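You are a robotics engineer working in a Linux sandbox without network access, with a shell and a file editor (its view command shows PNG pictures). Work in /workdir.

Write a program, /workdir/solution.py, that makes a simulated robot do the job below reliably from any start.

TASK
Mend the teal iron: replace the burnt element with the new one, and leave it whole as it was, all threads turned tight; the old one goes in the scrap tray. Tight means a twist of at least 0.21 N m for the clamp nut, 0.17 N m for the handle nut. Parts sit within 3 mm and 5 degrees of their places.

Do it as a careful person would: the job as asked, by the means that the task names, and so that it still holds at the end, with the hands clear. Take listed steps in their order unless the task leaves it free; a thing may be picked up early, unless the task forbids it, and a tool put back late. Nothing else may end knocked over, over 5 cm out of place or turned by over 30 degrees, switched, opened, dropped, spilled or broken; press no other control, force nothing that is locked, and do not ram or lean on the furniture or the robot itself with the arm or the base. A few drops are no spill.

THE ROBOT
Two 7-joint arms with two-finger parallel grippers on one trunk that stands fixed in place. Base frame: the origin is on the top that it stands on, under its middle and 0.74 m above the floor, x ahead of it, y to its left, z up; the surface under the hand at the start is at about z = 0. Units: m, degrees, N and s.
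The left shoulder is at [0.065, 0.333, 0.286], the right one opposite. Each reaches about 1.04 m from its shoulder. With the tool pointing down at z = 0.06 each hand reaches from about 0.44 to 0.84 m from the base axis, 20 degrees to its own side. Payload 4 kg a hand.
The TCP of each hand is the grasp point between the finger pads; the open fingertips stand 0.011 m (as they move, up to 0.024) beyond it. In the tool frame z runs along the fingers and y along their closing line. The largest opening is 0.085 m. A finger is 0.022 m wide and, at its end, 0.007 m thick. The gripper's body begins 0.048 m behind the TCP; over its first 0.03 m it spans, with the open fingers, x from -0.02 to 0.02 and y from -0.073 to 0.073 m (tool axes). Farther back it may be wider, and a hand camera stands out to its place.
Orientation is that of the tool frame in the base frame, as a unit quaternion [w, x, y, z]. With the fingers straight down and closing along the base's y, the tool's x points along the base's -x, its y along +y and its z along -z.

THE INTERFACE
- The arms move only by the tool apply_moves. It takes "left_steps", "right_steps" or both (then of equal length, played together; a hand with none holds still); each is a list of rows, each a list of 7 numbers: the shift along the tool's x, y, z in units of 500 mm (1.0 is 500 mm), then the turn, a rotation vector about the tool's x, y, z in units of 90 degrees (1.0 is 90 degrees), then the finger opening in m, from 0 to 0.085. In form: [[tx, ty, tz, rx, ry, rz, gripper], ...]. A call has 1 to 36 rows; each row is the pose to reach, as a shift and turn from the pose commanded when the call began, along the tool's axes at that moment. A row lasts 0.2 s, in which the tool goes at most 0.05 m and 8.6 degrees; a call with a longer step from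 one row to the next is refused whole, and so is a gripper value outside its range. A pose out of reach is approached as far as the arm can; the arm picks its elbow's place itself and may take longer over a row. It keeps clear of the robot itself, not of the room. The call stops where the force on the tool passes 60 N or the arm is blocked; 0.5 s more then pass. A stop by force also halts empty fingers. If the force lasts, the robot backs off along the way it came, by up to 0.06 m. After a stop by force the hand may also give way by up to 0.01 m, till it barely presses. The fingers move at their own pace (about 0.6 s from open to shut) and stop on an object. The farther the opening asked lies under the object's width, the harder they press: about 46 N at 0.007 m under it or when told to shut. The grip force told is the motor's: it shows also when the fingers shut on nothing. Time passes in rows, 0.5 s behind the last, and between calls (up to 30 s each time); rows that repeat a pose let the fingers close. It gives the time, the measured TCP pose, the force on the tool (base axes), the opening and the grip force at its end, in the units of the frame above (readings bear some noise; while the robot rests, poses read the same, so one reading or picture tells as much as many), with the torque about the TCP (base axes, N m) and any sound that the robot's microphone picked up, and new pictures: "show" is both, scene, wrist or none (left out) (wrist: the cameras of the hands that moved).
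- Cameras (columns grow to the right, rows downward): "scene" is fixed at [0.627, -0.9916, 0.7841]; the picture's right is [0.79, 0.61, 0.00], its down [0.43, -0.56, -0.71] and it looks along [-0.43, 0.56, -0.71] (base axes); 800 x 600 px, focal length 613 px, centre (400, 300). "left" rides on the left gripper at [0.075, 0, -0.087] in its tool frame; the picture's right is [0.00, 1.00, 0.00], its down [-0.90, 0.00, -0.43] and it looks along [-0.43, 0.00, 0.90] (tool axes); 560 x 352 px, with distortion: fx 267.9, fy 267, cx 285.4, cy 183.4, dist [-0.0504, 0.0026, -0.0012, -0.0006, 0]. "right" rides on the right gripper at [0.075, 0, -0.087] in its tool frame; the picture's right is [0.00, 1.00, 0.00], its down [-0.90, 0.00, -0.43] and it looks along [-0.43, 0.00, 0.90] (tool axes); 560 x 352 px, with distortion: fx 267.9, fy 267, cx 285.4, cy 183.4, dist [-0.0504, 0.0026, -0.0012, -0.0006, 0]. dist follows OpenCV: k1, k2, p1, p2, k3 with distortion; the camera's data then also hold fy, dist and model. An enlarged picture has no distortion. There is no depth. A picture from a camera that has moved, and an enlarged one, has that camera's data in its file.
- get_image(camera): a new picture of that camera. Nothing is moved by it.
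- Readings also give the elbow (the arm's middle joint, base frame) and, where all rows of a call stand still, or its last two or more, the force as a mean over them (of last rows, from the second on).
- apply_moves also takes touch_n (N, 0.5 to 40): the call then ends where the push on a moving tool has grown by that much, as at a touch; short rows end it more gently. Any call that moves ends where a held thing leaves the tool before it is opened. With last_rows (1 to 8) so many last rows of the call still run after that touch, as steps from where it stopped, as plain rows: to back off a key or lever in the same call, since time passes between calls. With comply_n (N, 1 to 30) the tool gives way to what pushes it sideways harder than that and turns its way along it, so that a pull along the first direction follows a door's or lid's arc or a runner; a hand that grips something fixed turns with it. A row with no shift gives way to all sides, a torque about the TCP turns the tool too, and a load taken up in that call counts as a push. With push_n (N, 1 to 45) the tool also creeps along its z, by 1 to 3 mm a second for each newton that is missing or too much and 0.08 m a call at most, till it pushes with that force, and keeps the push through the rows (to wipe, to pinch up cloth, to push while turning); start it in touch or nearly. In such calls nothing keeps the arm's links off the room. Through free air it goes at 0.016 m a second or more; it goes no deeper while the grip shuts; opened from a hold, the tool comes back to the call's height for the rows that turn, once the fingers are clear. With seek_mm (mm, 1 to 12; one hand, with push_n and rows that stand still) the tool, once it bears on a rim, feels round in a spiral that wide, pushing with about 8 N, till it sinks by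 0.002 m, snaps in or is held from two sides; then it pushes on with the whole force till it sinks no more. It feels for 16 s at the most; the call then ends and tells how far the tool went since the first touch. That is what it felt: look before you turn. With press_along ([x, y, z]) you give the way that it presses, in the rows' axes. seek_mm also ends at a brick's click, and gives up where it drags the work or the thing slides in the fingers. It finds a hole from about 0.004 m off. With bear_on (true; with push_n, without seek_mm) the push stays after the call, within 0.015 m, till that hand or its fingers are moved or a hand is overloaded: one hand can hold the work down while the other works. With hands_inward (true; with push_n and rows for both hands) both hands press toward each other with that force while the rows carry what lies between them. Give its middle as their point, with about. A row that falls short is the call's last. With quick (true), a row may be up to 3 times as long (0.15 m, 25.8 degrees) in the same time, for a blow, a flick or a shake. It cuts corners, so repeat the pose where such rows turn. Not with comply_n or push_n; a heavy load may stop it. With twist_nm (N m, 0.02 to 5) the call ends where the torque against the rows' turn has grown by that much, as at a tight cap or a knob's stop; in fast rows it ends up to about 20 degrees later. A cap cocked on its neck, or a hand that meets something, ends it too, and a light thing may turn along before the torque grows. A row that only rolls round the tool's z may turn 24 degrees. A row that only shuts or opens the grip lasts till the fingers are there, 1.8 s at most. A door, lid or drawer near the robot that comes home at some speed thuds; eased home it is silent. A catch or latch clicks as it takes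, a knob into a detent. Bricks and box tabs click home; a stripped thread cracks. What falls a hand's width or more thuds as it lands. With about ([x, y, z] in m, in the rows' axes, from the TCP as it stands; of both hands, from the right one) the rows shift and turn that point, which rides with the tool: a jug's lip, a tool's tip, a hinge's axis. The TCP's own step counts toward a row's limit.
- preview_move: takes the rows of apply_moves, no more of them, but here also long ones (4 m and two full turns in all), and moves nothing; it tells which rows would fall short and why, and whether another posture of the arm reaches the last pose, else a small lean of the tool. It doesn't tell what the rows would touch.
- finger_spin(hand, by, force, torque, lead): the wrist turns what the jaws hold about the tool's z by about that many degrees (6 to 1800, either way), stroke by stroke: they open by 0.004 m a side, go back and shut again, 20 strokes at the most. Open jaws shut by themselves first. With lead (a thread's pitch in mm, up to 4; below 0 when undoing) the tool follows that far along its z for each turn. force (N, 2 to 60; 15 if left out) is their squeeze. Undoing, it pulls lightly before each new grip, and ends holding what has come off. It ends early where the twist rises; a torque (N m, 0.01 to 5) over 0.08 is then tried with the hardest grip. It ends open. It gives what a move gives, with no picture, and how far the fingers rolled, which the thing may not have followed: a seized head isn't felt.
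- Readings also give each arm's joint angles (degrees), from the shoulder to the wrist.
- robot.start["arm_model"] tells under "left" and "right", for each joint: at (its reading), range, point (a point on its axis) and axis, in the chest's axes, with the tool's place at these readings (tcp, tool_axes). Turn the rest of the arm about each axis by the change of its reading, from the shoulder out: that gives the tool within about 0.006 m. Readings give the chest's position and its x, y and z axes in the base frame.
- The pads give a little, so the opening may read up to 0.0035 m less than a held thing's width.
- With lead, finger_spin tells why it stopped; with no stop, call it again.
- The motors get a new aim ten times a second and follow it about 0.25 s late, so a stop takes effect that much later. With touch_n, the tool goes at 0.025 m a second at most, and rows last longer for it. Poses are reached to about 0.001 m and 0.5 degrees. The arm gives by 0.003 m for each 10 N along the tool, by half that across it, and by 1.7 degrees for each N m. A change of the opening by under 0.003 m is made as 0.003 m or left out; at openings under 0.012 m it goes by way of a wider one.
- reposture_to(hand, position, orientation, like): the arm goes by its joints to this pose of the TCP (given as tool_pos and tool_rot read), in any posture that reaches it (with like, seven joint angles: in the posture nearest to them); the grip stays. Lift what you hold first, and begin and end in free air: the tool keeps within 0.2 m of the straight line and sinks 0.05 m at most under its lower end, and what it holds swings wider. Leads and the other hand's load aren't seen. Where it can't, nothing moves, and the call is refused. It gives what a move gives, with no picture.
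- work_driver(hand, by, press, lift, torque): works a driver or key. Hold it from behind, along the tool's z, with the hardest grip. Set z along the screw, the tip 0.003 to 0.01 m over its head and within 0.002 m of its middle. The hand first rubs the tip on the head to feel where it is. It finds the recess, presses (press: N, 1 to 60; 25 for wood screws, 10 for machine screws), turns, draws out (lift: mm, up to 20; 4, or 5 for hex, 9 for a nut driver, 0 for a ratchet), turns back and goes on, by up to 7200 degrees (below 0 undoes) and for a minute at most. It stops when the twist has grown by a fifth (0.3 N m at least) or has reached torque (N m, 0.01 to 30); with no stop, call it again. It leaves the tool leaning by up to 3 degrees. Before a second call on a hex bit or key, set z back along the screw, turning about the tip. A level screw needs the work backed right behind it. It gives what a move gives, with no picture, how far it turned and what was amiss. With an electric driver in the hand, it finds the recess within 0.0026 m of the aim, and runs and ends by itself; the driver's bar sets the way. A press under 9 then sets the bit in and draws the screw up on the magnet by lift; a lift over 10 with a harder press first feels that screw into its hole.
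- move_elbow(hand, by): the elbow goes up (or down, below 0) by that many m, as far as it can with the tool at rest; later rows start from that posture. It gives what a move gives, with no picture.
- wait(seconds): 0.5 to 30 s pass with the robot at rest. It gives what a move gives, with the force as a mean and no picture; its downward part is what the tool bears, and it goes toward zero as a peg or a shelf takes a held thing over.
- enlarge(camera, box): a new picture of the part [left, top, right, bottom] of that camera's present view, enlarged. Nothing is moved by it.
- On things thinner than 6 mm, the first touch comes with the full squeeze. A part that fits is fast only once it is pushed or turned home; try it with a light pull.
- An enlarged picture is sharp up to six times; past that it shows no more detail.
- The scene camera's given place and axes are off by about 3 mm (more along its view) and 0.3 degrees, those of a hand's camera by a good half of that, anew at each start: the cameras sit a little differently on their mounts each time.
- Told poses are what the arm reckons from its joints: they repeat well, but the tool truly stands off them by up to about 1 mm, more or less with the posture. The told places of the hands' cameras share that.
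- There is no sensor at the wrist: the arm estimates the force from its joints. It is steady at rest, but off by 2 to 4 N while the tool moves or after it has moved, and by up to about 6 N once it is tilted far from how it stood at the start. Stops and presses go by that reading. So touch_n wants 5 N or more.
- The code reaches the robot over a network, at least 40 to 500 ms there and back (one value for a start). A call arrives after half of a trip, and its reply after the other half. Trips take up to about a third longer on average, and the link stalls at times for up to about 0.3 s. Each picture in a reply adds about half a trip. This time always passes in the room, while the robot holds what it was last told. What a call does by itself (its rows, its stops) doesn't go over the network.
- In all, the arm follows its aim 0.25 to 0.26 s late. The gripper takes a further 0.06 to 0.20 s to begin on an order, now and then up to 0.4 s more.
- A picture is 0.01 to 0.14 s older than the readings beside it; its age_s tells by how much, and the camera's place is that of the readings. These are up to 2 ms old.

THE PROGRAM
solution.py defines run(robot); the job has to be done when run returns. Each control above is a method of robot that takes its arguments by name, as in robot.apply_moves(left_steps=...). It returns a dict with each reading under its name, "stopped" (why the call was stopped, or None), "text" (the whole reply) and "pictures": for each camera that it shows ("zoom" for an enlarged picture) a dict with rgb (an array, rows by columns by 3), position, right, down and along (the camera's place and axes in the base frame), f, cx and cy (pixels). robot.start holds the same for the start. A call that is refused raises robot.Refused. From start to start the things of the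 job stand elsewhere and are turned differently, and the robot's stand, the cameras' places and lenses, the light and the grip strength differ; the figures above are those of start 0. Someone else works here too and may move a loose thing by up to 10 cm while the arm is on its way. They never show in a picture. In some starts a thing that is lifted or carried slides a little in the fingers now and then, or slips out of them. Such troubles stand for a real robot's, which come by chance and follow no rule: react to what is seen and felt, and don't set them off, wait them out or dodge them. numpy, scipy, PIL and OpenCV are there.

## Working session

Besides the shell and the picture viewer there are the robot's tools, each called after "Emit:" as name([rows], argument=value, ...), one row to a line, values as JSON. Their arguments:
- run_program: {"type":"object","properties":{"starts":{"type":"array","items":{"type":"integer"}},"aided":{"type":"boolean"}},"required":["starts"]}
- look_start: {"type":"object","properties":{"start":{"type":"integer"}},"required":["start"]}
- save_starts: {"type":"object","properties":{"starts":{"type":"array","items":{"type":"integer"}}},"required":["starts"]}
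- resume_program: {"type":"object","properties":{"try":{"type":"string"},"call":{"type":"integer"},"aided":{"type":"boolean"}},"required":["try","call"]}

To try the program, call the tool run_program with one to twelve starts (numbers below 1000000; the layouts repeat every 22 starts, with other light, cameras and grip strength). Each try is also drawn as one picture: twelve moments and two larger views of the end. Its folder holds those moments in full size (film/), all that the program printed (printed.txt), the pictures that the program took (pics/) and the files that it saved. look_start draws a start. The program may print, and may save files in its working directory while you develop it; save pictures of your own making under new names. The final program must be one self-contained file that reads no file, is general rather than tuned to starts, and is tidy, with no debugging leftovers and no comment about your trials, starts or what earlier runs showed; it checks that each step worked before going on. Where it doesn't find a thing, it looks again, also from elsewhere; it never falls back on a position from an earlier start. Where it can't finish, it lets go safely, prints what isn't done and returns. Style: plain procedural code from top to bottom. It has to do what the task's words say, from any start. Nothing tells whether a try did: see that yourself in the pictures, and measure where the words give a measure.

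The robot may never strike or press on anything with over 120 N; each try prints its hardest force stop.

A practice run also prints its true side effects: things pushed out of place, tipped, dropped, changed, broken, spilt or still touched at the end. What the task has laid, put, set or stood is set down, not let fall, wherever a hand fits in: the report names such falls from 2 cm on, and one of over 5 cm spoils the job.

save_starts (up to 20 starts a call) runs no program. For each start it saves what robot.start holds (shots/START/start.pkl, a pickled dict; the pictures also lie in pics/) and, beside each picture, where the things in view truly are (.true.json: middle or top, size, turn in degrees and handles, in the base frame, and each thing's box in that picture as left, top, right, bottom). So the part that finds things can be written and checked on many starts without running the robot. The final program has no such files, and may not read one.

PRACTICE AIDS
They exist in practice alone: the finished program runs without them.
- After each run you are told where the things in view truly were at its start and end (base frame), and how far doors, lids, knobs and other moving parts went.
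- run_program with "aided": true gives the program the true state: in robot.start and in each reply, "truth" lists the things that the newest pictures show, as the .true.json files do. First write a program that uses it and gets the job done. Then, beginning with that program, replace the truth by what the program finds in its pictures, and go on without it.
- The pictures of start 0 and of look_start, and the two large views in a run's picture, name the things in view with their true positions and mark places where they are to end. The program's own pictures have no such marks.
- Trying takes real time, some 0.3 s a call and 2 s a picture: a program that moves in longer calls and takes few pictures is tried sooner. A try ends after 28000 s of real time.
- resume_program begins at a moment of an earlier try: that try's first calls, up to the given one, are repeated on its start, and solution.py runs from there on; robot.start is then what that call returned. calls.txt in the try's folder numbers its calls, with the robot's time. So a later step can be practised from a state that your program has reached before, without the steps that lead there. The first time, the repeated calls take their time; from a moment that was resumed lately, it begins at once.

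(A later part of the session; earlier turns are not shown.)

```bash
cd /workdir; sed -n '/def pinch/,$p' runs/021_start4/solution.py | cut -c1-200; grep -h ">>" runs/02[1-4]_start4/log.txt | grep -v -E "stroke|step" | cut -c1-140 | head -14; sed -n '/go(h,(F(-0.016,0.006,0.028)/,$p' runs/018_start4/solution.py | cut -c1-200; grep -v truth runs/018_start4/log.txt | tail -14 | cut -c1-150;  echo; grep -v truth runs/016_start4/log.txt | tail -16 | cut -c1-130; echo; tail -32 runs/020_start4/log.txt | cut -c1-130
```

```text
    def pinch(s,g):
        Q=down(315,0,4*s)
        grip(h,0.076); go(h,(F(-0.016,0.006*s,0.045),Q))
        go(h,(F(-0.016,0.006*s,0.028),Q),touch_n=5,step=0.002)
        shift(h,(0,0,0.001)); zoom(h,F(-0.03,0,0.02),0.06); grip(h,g); zoom(h,F(-0.03,0,0.02),0.06)
        grip(h,0.076); zoom(h,F(-0.03,0,0.02),0.06); go(h,(F(-0.016,0.006*s,0.045),Q),(F(-0.012,0,0.042),R))
    pinch(1,0); free('hard')
    grip(h,0.07); free('again')
    go(h,(F(-0.012,0,0.036),R),hold=3,step=0.002); go(h,(F(-0.012,0,0.042),R)); free('pressed')
    pinch(-1,0); free('other side')
>> hard [[0.482, -0.271, 0.039], [0.489, -0.275, 0.043]]
>> again [[0.481, -0.271, 0.038], [0.489, -0.275, 0.041]]
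>> pressed [[0.481, -0.271, 0.04], [0.489, -0.275, 0.043]]
>> other side [[0.484, -0.271, 0.04], [0.488, -0.278, 0.028]]
>> seek [(0.007, -161.0)]
>> back [(0.007, -161.0)]
>> 0 [(0.007, -161.0)]
>> 1 [(0.007, -161.0)]
>> 2 [(0.007, -161.0)]
>> 3 [(0.007, -161.0)]
>> 4 [(0.007, -161.0)]
>> 5 [(0.007, -161.0)]
>> 6 [(0.007, -161.0)]
>> 7 [(0.007, -161.0)]
    go(h,(F(-0.016,0.006,0.028),down(315,0,4)),touch_n=5,step=0.002); zoom('scene',F(0,0,0.03),0.06)
    shift(h,(0,0,0.001)); grip(h,0,show='wrist'); zoom('scene',F(0,0,0.03),0.06); truth(['burnt','plate'])
    grip(h,0.078); go(h,(F(-0.016,0.006,0.045),down(315,0,4)),(F(-0.012,0,0.042),R)); grip(h,0); free()
    zoom('scene',F(0,0,0.04),0.1)
8 [470.2] r apply_  p[0.4945, -0.284, 0.0423] F[4.3, -3.8, -5.5] T[0.19, 0.01, 0.28] w0.058 g45.0 q[13, 39, 10, 108, -11, 34, -41]  
9 [472.3] r apply_  p[0.4986, -0.2884, 0.0423] F[-5.6, 6.2, -2.2] T[-0.14, 0.05, 0.21] w0.058 g44.4 q[12, 39, 10, 107, -11, 35, -40]  
10 [473.9] r apply_  p[0.4976, -0.2862, 0.0424] F[0.7, -0.6, -3.9] T[0.22, 0.05, 0.27] w0.058 g45.5 q[12, 39, 10, 107, -11, 35, -40]  
11 [475.6] r apply_  p[0.4973, -0.2864, 0.0617] F[1.5, -0.8, -7.1] T[0.18, 0.16, -0.04] w0.058 g44.4 q[13, 37, 11, 107, -11, 37, -41]  
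13 [477.8] r apply_  p[0.4972, -0.2866, 0.0423] F[1.7, -1.3, -4.3] T[0.28, 0.16, 0.34] w0.058 g45.1 q[12, 39, 10, 108, -11, 34, -40]  
14 [479.1] r apply_  p[0.4972, -0.2866, 0.0424] F[1.9, -1.3, -0.9] T[0.23, 0.15, 0.32] w0.0788 g0.1 q[12, 39, 10, 108, -11, 34, -40]  
15 [480.1] r apply_  p[0.4955, -0.2936, 0.0455] F[2.7, 0.4, -1.7] T[-0.01, 0.27, 0.18] w0.0788 g0.0 q[7, 37, 7, 111, -14, 30, -35]  
16 [482.7] r apply_ {'touch_n': 5} p[0.4965, -0.2934, 0.0325] F[0.6, -0.1, 0.5] T[0.05, 0.02, 0.33] w0.0788 g0.1 q[7, 39, 6, 111, -14, 28, -35] stoppe
19 [484.4] r apply_  p[0.4964, -0.2936, 0.0333] F[1.1, -0.9, -1.0] T[0.16, 0.11, 0.29] w0.0788 g0.1 q[7, 39, 6, 111, -14, 28, -35]  
20 [490.2] r apply_ {'show': 'wrist'} p[0.4969, -0.2941, 0.036] F[-0.9, -1.8, 7.5] T[-0.42, 0.42, -0.1] w0.0671 g44.4 q[8, 38, 7, 111, -14, 29, -36]  
23 [492.7] r apply_  p[0.4967, -0.2943, 0.036] F[1.3, 0.0, -0.9] T[0.12, 0.19, 0.14] w0.078 g0.1 q[8, 38, 7, 111, -14, 29, -36]  
24 [493.9] r apply_  p[0.4971, -0.286, 0.0422] F[0.1, -1.2, -2.6] T[0.3, -0.07, 0.08] w0.078 g0.0 q[12, 39, 10, 108, -12, 34, -40]  
25 [495.7] r apply_  p[0.4972, -0.2865, 0.0419] F[0.3, -1.8, -1.0] T[0.38, 0.17, 0.11] w0.058 g45.0 q[13, 39, 10, 108, -12, 34, -40]  
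26 [497.5] r apply_  p[0.4973, -0.2867, 0.0618] F[0.6, -1.7, -6.1] T[0.25, -0.08, -0.01] w0.058 g45.0 q[13, 37, 11, 107, -11, 37, -41]  

20 [493.3] r apply_  p[0.4202, -0.155, 0.1303] F[6.8, -6.3, -13.3] T[0.28, 0.43, 0.03] w0.058 g45.0 q[4, 29, -30, 109, 19, 47, 91]
    left F [-6.8, 7.1, 8.1] [-0.78, -0.95, -0.07] [0.3625, -0.0957, 0.1297]
21 [494.6] r apply_  p[0.4203, -0.1554, 0.1313] F[6.8, -6.5, -15.1] T[0.27, 0.32, 0.05] w0.058 g44.5 q[4, 29, -29, 109, 19, 47, 91
    left F [-8.2, 6.9, 10.2] [-0.78, -1.04, -0.07] [0.3627, -0.0961, 0.1305]
24 [496.8] r apply_  p[0.4202, -0.1556, 0.1326] F[7.2, -7.0, -16.7] T[0.27, 0.28, 0.03] w0.058 g45.7 q[4, 29, -29, 109, 19, 47, 91
    left F [-8.6, 7.2, 11.8] [-0.72, -1.09, -0.06] [0.3627, -0.0962, 0.1318]
25 [498.1] r apply_  p[0.4201, -0.1555, 0.1341] F[7.7, -7.1, -18.3] T[0.21, 0.2, 0.04] w0.058 g45.1 q[4, 29, -29, 109, 19, 47, 91]
    left F [-8.6, 7.3, 13.1] [-0.88, -1.06, -0.14] [0.3627, -0.0965, 0.133]
26 [499.5] r apply_  p[0.42, -0.1563, 0.1349] F[8.0, -6.7, -20.0] T[0.06, 0.18, 0.0] w0.058 g44.7 q[5, 29, -29, 109, 19, 48, 91]  
    left F [-8.2, 6.5, 13.7] [-0.76, -1.01, -0.1] [0.3627, -0.0968, 0.1337]
27 [500.9] r apply_  p[0.4201, -0.1562, 0.1362] F[8.2, -7.3, -21.7] T[0.03, 0.14, 0.01] w0.058 g44.8 q[5, 28, -29, 109, 19, 48, 91
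    left F [-8.5, 7.3, 15.5] [-0.86, -1.02, -0.17] [0.3627, -0.0969, 0.1347]
28 [502.2] r apply_  p[0.4204, -0.1567, 0.1379] F[9.4, -7.6, -24.0] T[0.03, 0.13, -0.04] w0.058 g44.7 q[5, 28, -29, 109, 19, 48, 9
    left F [-8.7, 7.4, 17.4] [-0.81, -0.99, -0.24] [0.363, -0.0972, 0.1362]
29 [503.6] r apply_  p[0.4204, -0.1569, 0.1391] F[9.2, -7.6, -25.2] T[-0.01, 0.05, -0.04] w0.058 g44.7 q[5, 28, -29, 109, 19, 48, 
    left F [-9.0, 7.2, 19.1] [-0.77, -1.06, -0.22] [0.3632, -0.0973, 0.1367]

5 [472.5] r apply_  p[0.4603, -0.165, 0.1701] F[1.7, 0.5, -5.5] T[-0.04, 0.13, 0.09] w0.058 g44.7 q[2, 29, -30, 100, 17, 55, 96]  
6 [477.9] l apply_  p[0.3663, -0.0705, 0.2007] F[-0.5, 1.4, 1.2] T[0.12, -0.01, -0.13] w0.0484 g0.1 q[62, 26, 1, 144, 162, 50, 3] 
7 [480.6] l apply_  p[0.4031, -0.1067, 0.17] F[-0.1, 1.0, -0.3] T[-0.06, 0.0, 0.03] w0.0484 g0.0 q[59, 34, 1, 136, 166, 50, 2]  
10 [482.8] l apply_  p[0.4026, -0.1062, 0.1706] F[-0.9, 1.1, 0.0] T[0.03, 0.01, -0.09] w0.0359 g45.1 q[59, 34, 1, 136, 165, 50, 2]
12 [484.6] r apply_  p[0.4613, -0.165, 0.1717] F[2.7, 0.6, -6.1] T[-0.03, 0.31, 0.09] w0.058 g44.7 q[2, 29, -30, 100, 17, 56, 97] 
    left F [-0.8, 1.0, 0.0] [0.04, 0.02, -0.09] [(0.154, 0), (0.155, 0)]
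14 [486.3] r apply_  p[0.4611, -0.1649, 0.1732] F[3.0, 0.7, -5.8] T[0.02, 0.44, 0.08] w0.058 g44.7 q[2, 28, -30, 100, 17, 56, 97] 
    left F [-0.8, 1.0, 0.0] [0.04, 0.02, -0.09] [(0.155, 0), (0.155, 0)]
16 [488.1] r apply_  p[0.4609, -0.1651, 0.1752] F[3.1, 0.1, -5.6] T[0.06, 0.44, 0.05] w0.058 g44.7 q[2, 28, -30, 100, 16, 56, 97] 
    left F [-0.7, 1.0, 0.0] [0.03, 0.03, -0.1] [(0.157, 0), (0.155, 0)]
18 [489.9] r apply_  p[0.4607, -0.1651, 0.1763] F[2.9, 0.4, -5.3] T[0.01, 0.37, 0.06] w0.058 g45.0 q[1, 28, -30, 100, 16, 56, 97] 
    left F [-0.7, 1.1, 0.1] [0.03, 0.03, -0.12] [(0.158, 0), (0.155, 0)]
20 [491.6] r apply_  p[0.4606, -0.1653, 0.1778] F[2.4, 0.5, -5.5] T[0.0, 0.28, 0.02] w0.058 g44.3 q[1, 28, -30, 100, 16, 56, 97]  
    left F [-0.7, 1.1, 0.0] [0.03, 0.02, -0.1] [(0.16, 0), (0.155, 0)]
22 [493.4] r apply_  p[0.4603, -0.1652, 0.1791] F[2.1, 0.2, -5.5] T[0.02, 0.27, 0.01] w0.058 g44.9 q[1, 28, -30, 100, 16, 57, 97] 
    left F [-0.7, 1.1, 0.1] [0.03, 0.05, -0.1] [(0.161, 0), (0.155, 0)]
24 [495.1] r apply_  p[0.4605, -0.1652, 0.1806] F[1.6, 0.2, -6.5] T[0.03, 0.17, 0.03] w0.058 g44.8 q[1, 28, -30, 100, 16, 57, 97] 
    left F [-0.7, 1.1, 0.1] [0.03, 0.02, -0.09] [(0.163, 0), (0.155, 0)]
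26 [496.9] r apply_  p[0.4603, -0.1652, 0.1822] F[1.5, -0.4, -6.1] T[0.09, 0.22, 0.03] w0.058 g44.8 q[1, 28, -30, 99, 16, 57, 97] 
    left F [-0.7, 1.1, 0.1] [0.03, 0.02, -0.1] [(0.164, 0), (0.155, 0)]
28 [498.6] r apply_  p[0.4605, -0.1653, 0.1834] F[1.9, -0.8, -5.8] T[0.17, 0.25, 0.02] w0.058 g44.6 q[1, 28, -30, 99, 16, 57, 97] 
    left F [-0.6, 1.1, 0.1] [0.04, 0.04, -0.13] [(0.166, 0), (0.155, 0)]
30 [500.4] r apply_  p[0.4606, -0.1651, 0.1852] F[2.1, -0.4, -6.0] T[0.11, 0.25, -0.03] w0.058 g44.9 q[1, 28, -30, 99, 16, 58, 97]
    left F [-0.6, 1.1, 0.0] [0.04, 0.02, -0.14] [(0.167, 0), (0.155, 0)]
32 [502.2] r apply_  p[0.4608, -0.1651, 0.1868] F[2.7, -0.8, -6.1] T[0.18, 0.32, -0.02] w0.058 g45.2 q[1, 27, -30, 99, 16, 58, 97]
    left F [-0.6, 1.1, 0.0] [0.04, 0.02, -0.11] [(0.169, 0), (0.155, 0)]
34 [503.9] r apply_  p[0.4606, -0.1651, 0.1884] F[2.0, -0.8, -6.4] T[0.17, 0.25, -0.04] w0.058 g44.6 q[1, 27, -30, 99, 16, 58, 97]
    left F [-0.6, 1.1, 0.0] [0.02, 0.03, -0.11] [(0.17, 0), (0.154, 0)]
36 [505.7] r apply_  p[0.4605, -0.1653, 0.1895] F[1.7, -0.5, -6.2] T[0.09, 0.16, 0.02] w0.058 g44.6 q[1, 27, -30, 99, 16, 58, 98] 
    left F [-0.6, 1.1, 0.0] [0.04, 0.02, -0.12] [(0.172, 0), (0.154, 0)]
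38 [507.4] r apply_  p[0.4604, -0.1654, 0.1911] F[1.4, -1.0, -6.2] T[0.14, 0.11, 0.06] w0.058 g45.1 q[1, 27, -30, 99, 16, 58, 98] 
    left F [-0.6, 1.1, 0.0] [0.04, 0.02, -0.13] [(0.173, 0), (0.154, 0)]
```

```bash
cd /workdir; ls; wc -l src/*.py dev/*.py; cat build.sh; cat src/a_kin.py src/b_model.py
```

```text
__pycache__
build.sh
dev
kin.py
mk.sh
mont.py
pics
runs
shots
solution.py
src
start0
  144 src/a_kin.py
  141 src/b_model.py
  444 src/c_plan.py
  106 src/d_move.py
   37 src/e_see.py
  367 src/f_job.py
   29 dev/cam.py
   16 dev/emu.py
   93 dev/lib.py
   42 dev/log.py
   87 dev/offline.py
   11 dev/omap.py
   79 dev/part1.py
   17 dev/t1.py
   17 dev/t2.py
   75 dev/truth.py
 1705 total
#!/bin/sh
# build.sh final | log | truth
cd /workdir; cat src/[a-f]*.py > solution.py
[ "$1" = truth ] && cat dev/truth.py >> solution.py
[ "$1" != final ] && cat dev/log.py >> solution.py
[ -n "$2" ] && cat "$2" >> solution.py
python -m py_compile solution.py
"""Mend the teal iron: take it apart, swap the element, and put it together again.

Lengths are in m and angles in degrees, but for joint angles (radians). A pose is a 4 x 4 matrix or, where it
is to be interpolated, the six numbers x, y, z, yaw, pitch, roll. A part's own frame has its origin in the
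middle of its bottom face, x toward the iron's tip and z up.
"""
import itertools

import cv2
import numpy as np
from scipy.spatial import cKDTree
from scipy.spatial.transform import Rotation

HANDS = ('left', 'right')
OTHER = {'left': 'right', 'right': 'left'}
WRIST = 0.3095      # from the wrist joint to the TCP
WIDE = 0.085        # the largest opening

NOW = {}            # the robot and its latest readings
ARM = {}            # for each hand: its model, what it was last told and what it holds
PLACE = {}          # where each thing is
FITTED = set()      # the parts that are on the iron
SPOT = {}           # the spot on the bench that is kept for each part
WANTED = []         # points of the bench over which a hand has to come down low
RANDOM = np.random.default_rng(0)


class Trouble(Exception):
    """A step did not work."""


class Dropped(Trouble):
    """A part has left the fingers."""


class Stuck(Trouble):
    """A part does not come off."""


# ---------------------------------------------------------------- poses and kinematics

def matrices(poses):
    poses = np.asarray(poses, float)
    flat = poses.reshape(-1, 6)
    T = np.tile(np.eye(4), (len(flat), 1, 1))
    T[:, :3, :3] = Rotation.from_euler('ZYX', flat[:, 3:], degrees=True).as_matrix()
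    T[:, :3, 3] = flat[:, :3]
    return T.reshape(poses.shape[:-1] + (4, 4))


def pose(x=0., y=0., z=0., yaw=0., pitch=0., roll=0.):
    return matrices([x, y, z, yaw, pitch, roll])


def numbers(T, near=(0, 0, 0, 0, 0, 180)):
    """The six numbers of poses, with the angles as close as they go to those of near."""
    near = np.asarray(near, float)[..., 3:]
    angles = np.degrees(np.stack([np.arctan2(T[..., 1, 0], T[..., 0, 0]), -np.arcsin(np.clip(T[..., 2, 0], -1, 1)),
                                  np.arctan2(T[..., 2, 1], T[..., 2, 2])], -1))
    return np.concatenate([T[..., :3, 3], near + wrapped(angles - near)], -1)


def wrapped(degrees):
    return (degrees + 180) % 360 - 180


def moved(T, points):
    return points @ np.swapaxes(T[..., :3, :3], -1, -2) + T[..., None, :3, 3]


def raised(six, by):
    return six + np.multiply.outer(by, [0, 0, 1, 0, 0, 0])


def hovering(six):
    """The pose above a grip from which the hand looks and comes down."""
    return raised(six, np.maximum(0.06, 0.17 - six[..., 2]))


def read_arm(start, hand):
    """The arm's joints as twists in the base frame."""
    model = start['arm_model'][hand]
    chest, tool = np.eye(4), np.eye(4)
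    chest[:3, :3], chest[:3, 3] = np.array(start['chest axes']).T, start['chest position']
    tool[:3, :3], tool[:3, 3] = np.array(model['tool_axes']).T, model['tcp']
    points = np.c_[model['point'], np.ones(7)] @ chest.T
    axes = np.array(model['axis']) @ chest[:3, :3].T
    axes /= np.linalg.norm(axes, axis=1)[:, None]
    twists = np.zeros((7, 4, 4))
    twists[:, :3, :3] = np.cross(np.eye(3), axes[:, None])
    twists[:, :3, 3] = np.cross(points[:, :3], axes)
    return dict(at=np.radians(model['at']), limits=np.radians(model['range']).T, points=points, axes=axes,
                twists=twists, tool=chest @ tool, shoulder=points[1, :3], side=1 if hand == 'right' else -1)


def forward(hand, q):
    """Tool poses, joint points and joint axes for many postures q."""
    arm = ARM[hand]
    change = (q - arm['at'])[..., None, None]
    links = np.eye(4) + np.sin(change) * arm['twists'] + (1 - np.cos(change)) * (arm['twists'] @ arm['twists'])
    for i in range(1, 7):
        links[:, i] = links[:, i - 1] @ links[:, i]
    points = np.einsum('njab,jb->nja', links[:, :, :3], arm['points'])
    axes = np.einsum('njab,jb->nja', links[:, :, :3, :3], arm['axes'])
    return links[:, 6] @ arm['tool'], points, axes


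def inverse(hand, goals, q, rounds, fixed=()):
    """The postures that reach the goals from q with the least joint motion, as the robot's do, and their misses."""
    for _ in range(rounds):
        T, points, axes = forward(hand, q)
        turn = np.cross(T[:, :3, :3], goals[:, :3, :3], axis=1).sum(2) / 2
        miss = np.c_[goals[:, :3, 3] - T[:, :3, 3], 0.3 * turn]
        J = np.concatenate([np.cross(axes, T[:, None, :3, 3] - points), 0.3 * axes], 2)
        J[:, list(fixed)] = 0
        step = (J @ np.linalg.solve(J.transpose(0, 2, 1) @ J + 1e-5 * np.eye(6), miss[..., None]))[..., 0]
        q = q + step / np.maximum(1, np.abs(step).max(1) / 0.5)[:, None]
    return q, np.linalg.norm(miss, axis=1) + np.linalg.norm(T[:, :3, :3] - goals[:, :3, :3], axis=(1, 2)) / 10


def within_limits(hand, q):
    """Whether the postures keep off the joints' ends, with the elbow well bent."""
    low, high = ARM[hand]['limits'] + np.radians([[3, 3, 3, 10, 3, 3, 4], [-3, -3, -3, -0.7, -3, -3, -4]])
    return ((q > low) & (q < high)).all(-1)


def within_reach(hand, T, spare=0.):
    span = np.linalg.norm(T[..., :3, 3] - WRIST * T[..., :3, 2] - ARM[hand]['shoulder'], axis=-1)
    return (span > 0.24 + spare) & (span < 0.732 - spare)


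def postures(hand, goals, swings):
    """For each goal and each swing of the upper arm, the posture with the elbow above the wrist."""
    arm = ARM[hand]
    swing = np.tile(np.radians(swings), len(goals))
    goals = np.repeat(goals, len(swings), axis=0)
    away = goals[:, :3, 3] - WRIST * goals[:, :3, 2] - arm['shoulder']
    bearing = np.arctan2(away[:, 1], away[:, 0])
    q = np.zeros((len(goals), 7)) + [0, 0.5, 0, 1.6, 0, 1.0, 0]
    q[:, 0], q[:, 2] = arm['side'] * bearing + 0.7 * swing, swing
    q[:, 6] = arm['side'] * (np.arctan2(goals[:, 0, 1], -goals[:, 1, 1]) - bearing)
    q = inverse(hand, goals, q, 14, fixed=[2])[0]
    return (q + np.pi) % (2 * np.pi) - np.pi


# ---------------------------------------------------------------- the things and their shapes

def boat(rear, tip, half):
    """The outline that the soleplate, hood, element and pressure plate share."""
    t = np.linspace(0, 1, 41)
    side = half * np.where(t < 0.35, 1 - 0.14 * (1 - t / 0.35) ** 2, 1 - 0.98 * (np.abs(t - 0.35) / 0.65) ** 2.1)
    u = rear + (tip - rear) * t
    return np.r_[np.c_[u, -side], np.c_[u, side][::-1]]


def slab(rear, front, half, corner=0., v=0.):
    """A rectangle with rounded corners."""
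    a = np.radians(np.linspace(0, 90, 10) + np.arange(0, 360, 90)[:, None]).ravel()
    u = np.repeat([front - corner, rear + corner, rear + corner, front - corner], 10)
    return np.c_[u + corner * np.cos(a), v + np.repeat([1, 1, -1, -1], 10) * (half - corner) + corner * np.sin(a)]


def disc(radius, u=0., v=0.):
    return slab(u - radius, u + radius, radius, radius, v)


STUD = 0.057        # the studs stand this far before and behind the spindle
STUD_TOP = 0.132
SPINDLE_TOP = 0.072

# Each thing as upright prisms: outline, bottom, top.
NUT = [(disc(0.0125), 0, 0.014)]
ELEMENT = [(boat(-0.0855, 0.0895, 0.0405), 0, 0.003), (slab(-0.085, -0.069, 0.018, 0.002), 0.003, 0.021)]
SOLIDS = {
    'rear nut': NUT, 'front nut': NUT, 'burnt element': ELEMENT, 'new element': ELEMENT,
    'handle': [(slab(-0.074, 0.074, 0.0145, 0.0125), 0.04, 0.058),
               (disc(0.0135, -STUD), 0, 0.04), (disc(0.0135, STUD), 0, 0.04)],
    'knob': [(disc(0.018), 0, 0.014)],
    'hood': [(boat(-0.092, 0.114, 0.0545), 0, 0.034), (slab(-0.0785, 0.0755, 0.021, 0.014), 0.034, 0.046),
             (slab(-0.106, -0.092, 0.012), 0.017, 0.022)],
    'clamp nut': [(disc(0.014), 0, 0.013)],
    'plate': [(boat(-0.0665, 0.0865, 0.029), 0, 0.011)],
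    'sole': [(boat(-0.0935, 0.1155, 0.056), 0.008, 0.016), (disc(0.003), 0.016, SPINDLE_TOP),
             (disc(0.003, -STUD), 0.016, STUD_TOP), (disc(0.003, STUD), 0.016, STUD_TOP)],
    'jig': [(slab(-0.125, 0.13, 0.08), 0, 0.008), (boat(-0.109, 0.115, 0.071), 0.008, 0.016)],
    'tray': [(slab(-0.1075, 0.1075, 0.0575, 0.012), 0, 0.022)],
}
TRAY_FLOOR = 0.004
LEAFLET = np.array([[-0.21, -0.0965, 0], [0.21, -0.0965, 0], [0.21, 0.06, 0.265], [-0.21, 0.06, 0.265]])

# Each part's place on the iron, in the order in which they come off.
SEAT = {'rear nut': pose(-STUD, z=0.12), 'front nut': pose(STUD, z=0.12), 'handle': pose(z=0.062),
        'knob': pose(z=0.062), 'hood': pose(z=0.016), 'clamp nut': pose(z=0.03), 'plate': pose(z=0.019),
        'burnt element': pose(z=0.016), 'new element': pose(z=0.016)}
ROUND = ('rear nut', 'front nut', 'clamp nut', 'knob')
PITCH = {'rear nut': 0.001, 'front nut': 0.001, 'clamp nut': 0.00125}
TURNS = 6           # about so many turns take a nut from the start of its thread to its seat

# How each part is gripped: where along it, how high the fingertips end, its width there, and the opening.
GRIP = {'rear nut': (0, 0.0025, 0.025, 0.038), 'front nut': (0, 0.0025, 0.025, 0.038),
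        'handle': (0, 0.036, 0.029, 0.042), 'knob': (0, 0.002, 0.036, 0.048), 'hood': (0, 0.0365, 0.042, 0.054),
        'clamp nut': (0, 0.004, 0.028, 0.04), 'plate': (-0.012, 0.003, 0.058, 0.069),
        'burnt element': (-0.077, 0.0045, 0.036, 0.05), 'new element': (-0.077, 0.0045, 0.036, 0.05)}
SHEAR_OPENING = 0.076

# The bench, from the jig that is fixed to it: its front edge, and as boxes (from, to, front, back, height)
# the neighbours' work, and the wall with their leaflets.
BENCH_EDGE = -0.18
KITS = [(0.335, 0.52, 0.025, 0.065, 0.014), (0.354, 0.52, 0.042, 0.048, 0.082), (0.405, 0.52, -0.12, 0, 0.042), (-0.5, -0.365, -0.13, 0.16, 0.075)]
BACKDROP = [(-0.8, 1.0, 0.5, 0.5, 0.9), (0.47, 0.9, 0.26, 0.45, 0.26), (-0.8, -0.4, 0.24, 0.45, 0.26),
            (-0.8, -0.52, -0.12, 0.16, 0.14), (0.54, 0.9, -0.12, 0.2, 0.07)]


def spaced(outline, step):
    """Points at even steps round an outline, and its direction there."""
    loop = np.r_[outline, outline[:1]]
    way = np.r_[0, np.cumsum(np.linalg.norm(np.diff(loop, axis=0), axis=1) + 1e-9)]
    count = max(8, int(way[-1] / step))
    at = (np.arange(count) + 0.5) * way[-1] / count
    before, after = (np.c_[np.interp(at + d, way, loop[:, 0]), np.interp(at + d, way, loop[:, 1])]
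                     for d in (-2e-4, 2e-4))
    return (before + after) / 2, (after - before) / np.linalg.norm(after - before, axis=1)[:, None]


def filling(outline, step, inset=0.):
    """A grid of points inside an outline."""
    low, high = outline.min(0), outline.max(0)
    axes = [np.linspace(a, b, int((b - a) / step) + 3)[1:-1] for a, b in zip(low, high)]
    contour = (outline * 1000).astype(np.float32)
    return np.array([p for p in itertools.product(*axes)
                     if cv2.pointPolygonTest(contour, (p[0] * 1000, p[1] * 1000), True) >= inset * 1000]).reshape(-1, 2)


def at_height(points, z):
    return np.c_[points, np.full(len(points), z)]


def skin(solids, step=0.008):
    """Points on the walls and tops of prisms."""
    points = []
    for outline, bottom, top in solids:
        rim = spaced(outline, step)[0]
        points += [at_height(rim, z) for z in np.linspace(top, bottom, int((top - bottom) / step) + 2)]
        points.append(at_height(filling(outline, step), top))
    return np.concatenate(points)


SKIN = {name: skin(solids) for name, solids in SOLIDS.items()}
SKIN['tray'] = np.concatenate([at_height(spaced(SOLIDS['tray'][0][0], 0.006)[0], z) for z in (0.008, 0.015, 0.022)])
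SKIN['leaflet'] = np.linspace(np.linspace(*LEAFLET[:2], 29), np.linspace(*LEAFLET[:1:-1], 29), 21).reshape(-1, 3)
SKIN['kits'] = skin([(slab(a, b, (d - c) / 2, v=(c + d) / 2), 0, h) for a, b, c, d, h in KITS], 0.014)
SKIN['backdrop'] = skin([(slab(a, b, (d - c) / 2, v=(c + d) / 2), 0, h) for a, b, c, d, h in BACKDROP], 0.055)
MARGIN = {'sole': 0.001, 'jig': 0.001, 'leaflet': 0.012, 'kits': 0.008, 'backdrop': 0.035}
TRUNK = skin([(disc(0.052), 0, 0.06), (slab(-0.1, 0.095, 0.03), 0.06, 0.11), (slab(-0.07, 0.025, 0.02), 0.11, 0.9)], 0.02)


def finger_end(opening):
    """How far the fingertips stand beyond the TCP."""
    return np.sqrt(0.05715 ** 2 - (opening / 2 - 0.0049) ** 2) - 0.0325


def hand_boxes(opening):
    """The hand as boxes in the tool frame: the fingers first, then the body and the camera."""
    y, end, knuckle = opening / 2, finger_end(opening), 0.063 + 0.13 * opening
    finger = np.array([[[-0.011, y, end - 0.02], [0.011, y + 0.0075, end]],
                       [[-0.011, y, end - 0.04], [0.011, y + 0.02, end - 0.02]],
                       [[-0.019, y - 0.005, -0.048], [0.019, y + 0.032, end - 0.04]]])
    body = [[[-0.02, -knuckle, -0.095], [0.02, knuckle, -0.048]], [[-0.037, -0.03, -0.14], [0.037, 0.03, -0.097]],
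            [[-0.054, -0.017, -0.116], [-0.033, 0.017, -0.08]], [[0.063, -0.017, -0.111], [0.096, 0.017, -0.079]],
            [[0.03, -0.012, -0.125], [0.07, 0.012, -0.1]], [[0.03, -0.047, -0.16], [0.075, 0.047, -0.137]]]
    return np.sort(np.r_[finger, finger * [1, -1, 1], body], axis=1)


def corners(boxes):
    return np.array([list(itertools.product(*box.T)) for box in boxes])


def gripping(name, spin, lean, tilt=0):
    """The tool's pose in a part's frame: the hand leans about the jaws' line, which is level but for the tilt."""
    along, tip, width, _ = GRIP[name]
    if 'element' in name and spin % 180:
        tip += 0.004
    sine = np.sin(np.radians(lean))
    return (pose(along, 0, tip + 0.011 * abs(sine) + abs(tilt) * width / 115, spin)
            @ pose(0.007 * sine, pitch=-lean, roll=180 + tilt) @ pose(z=-finger_end(width)))
```

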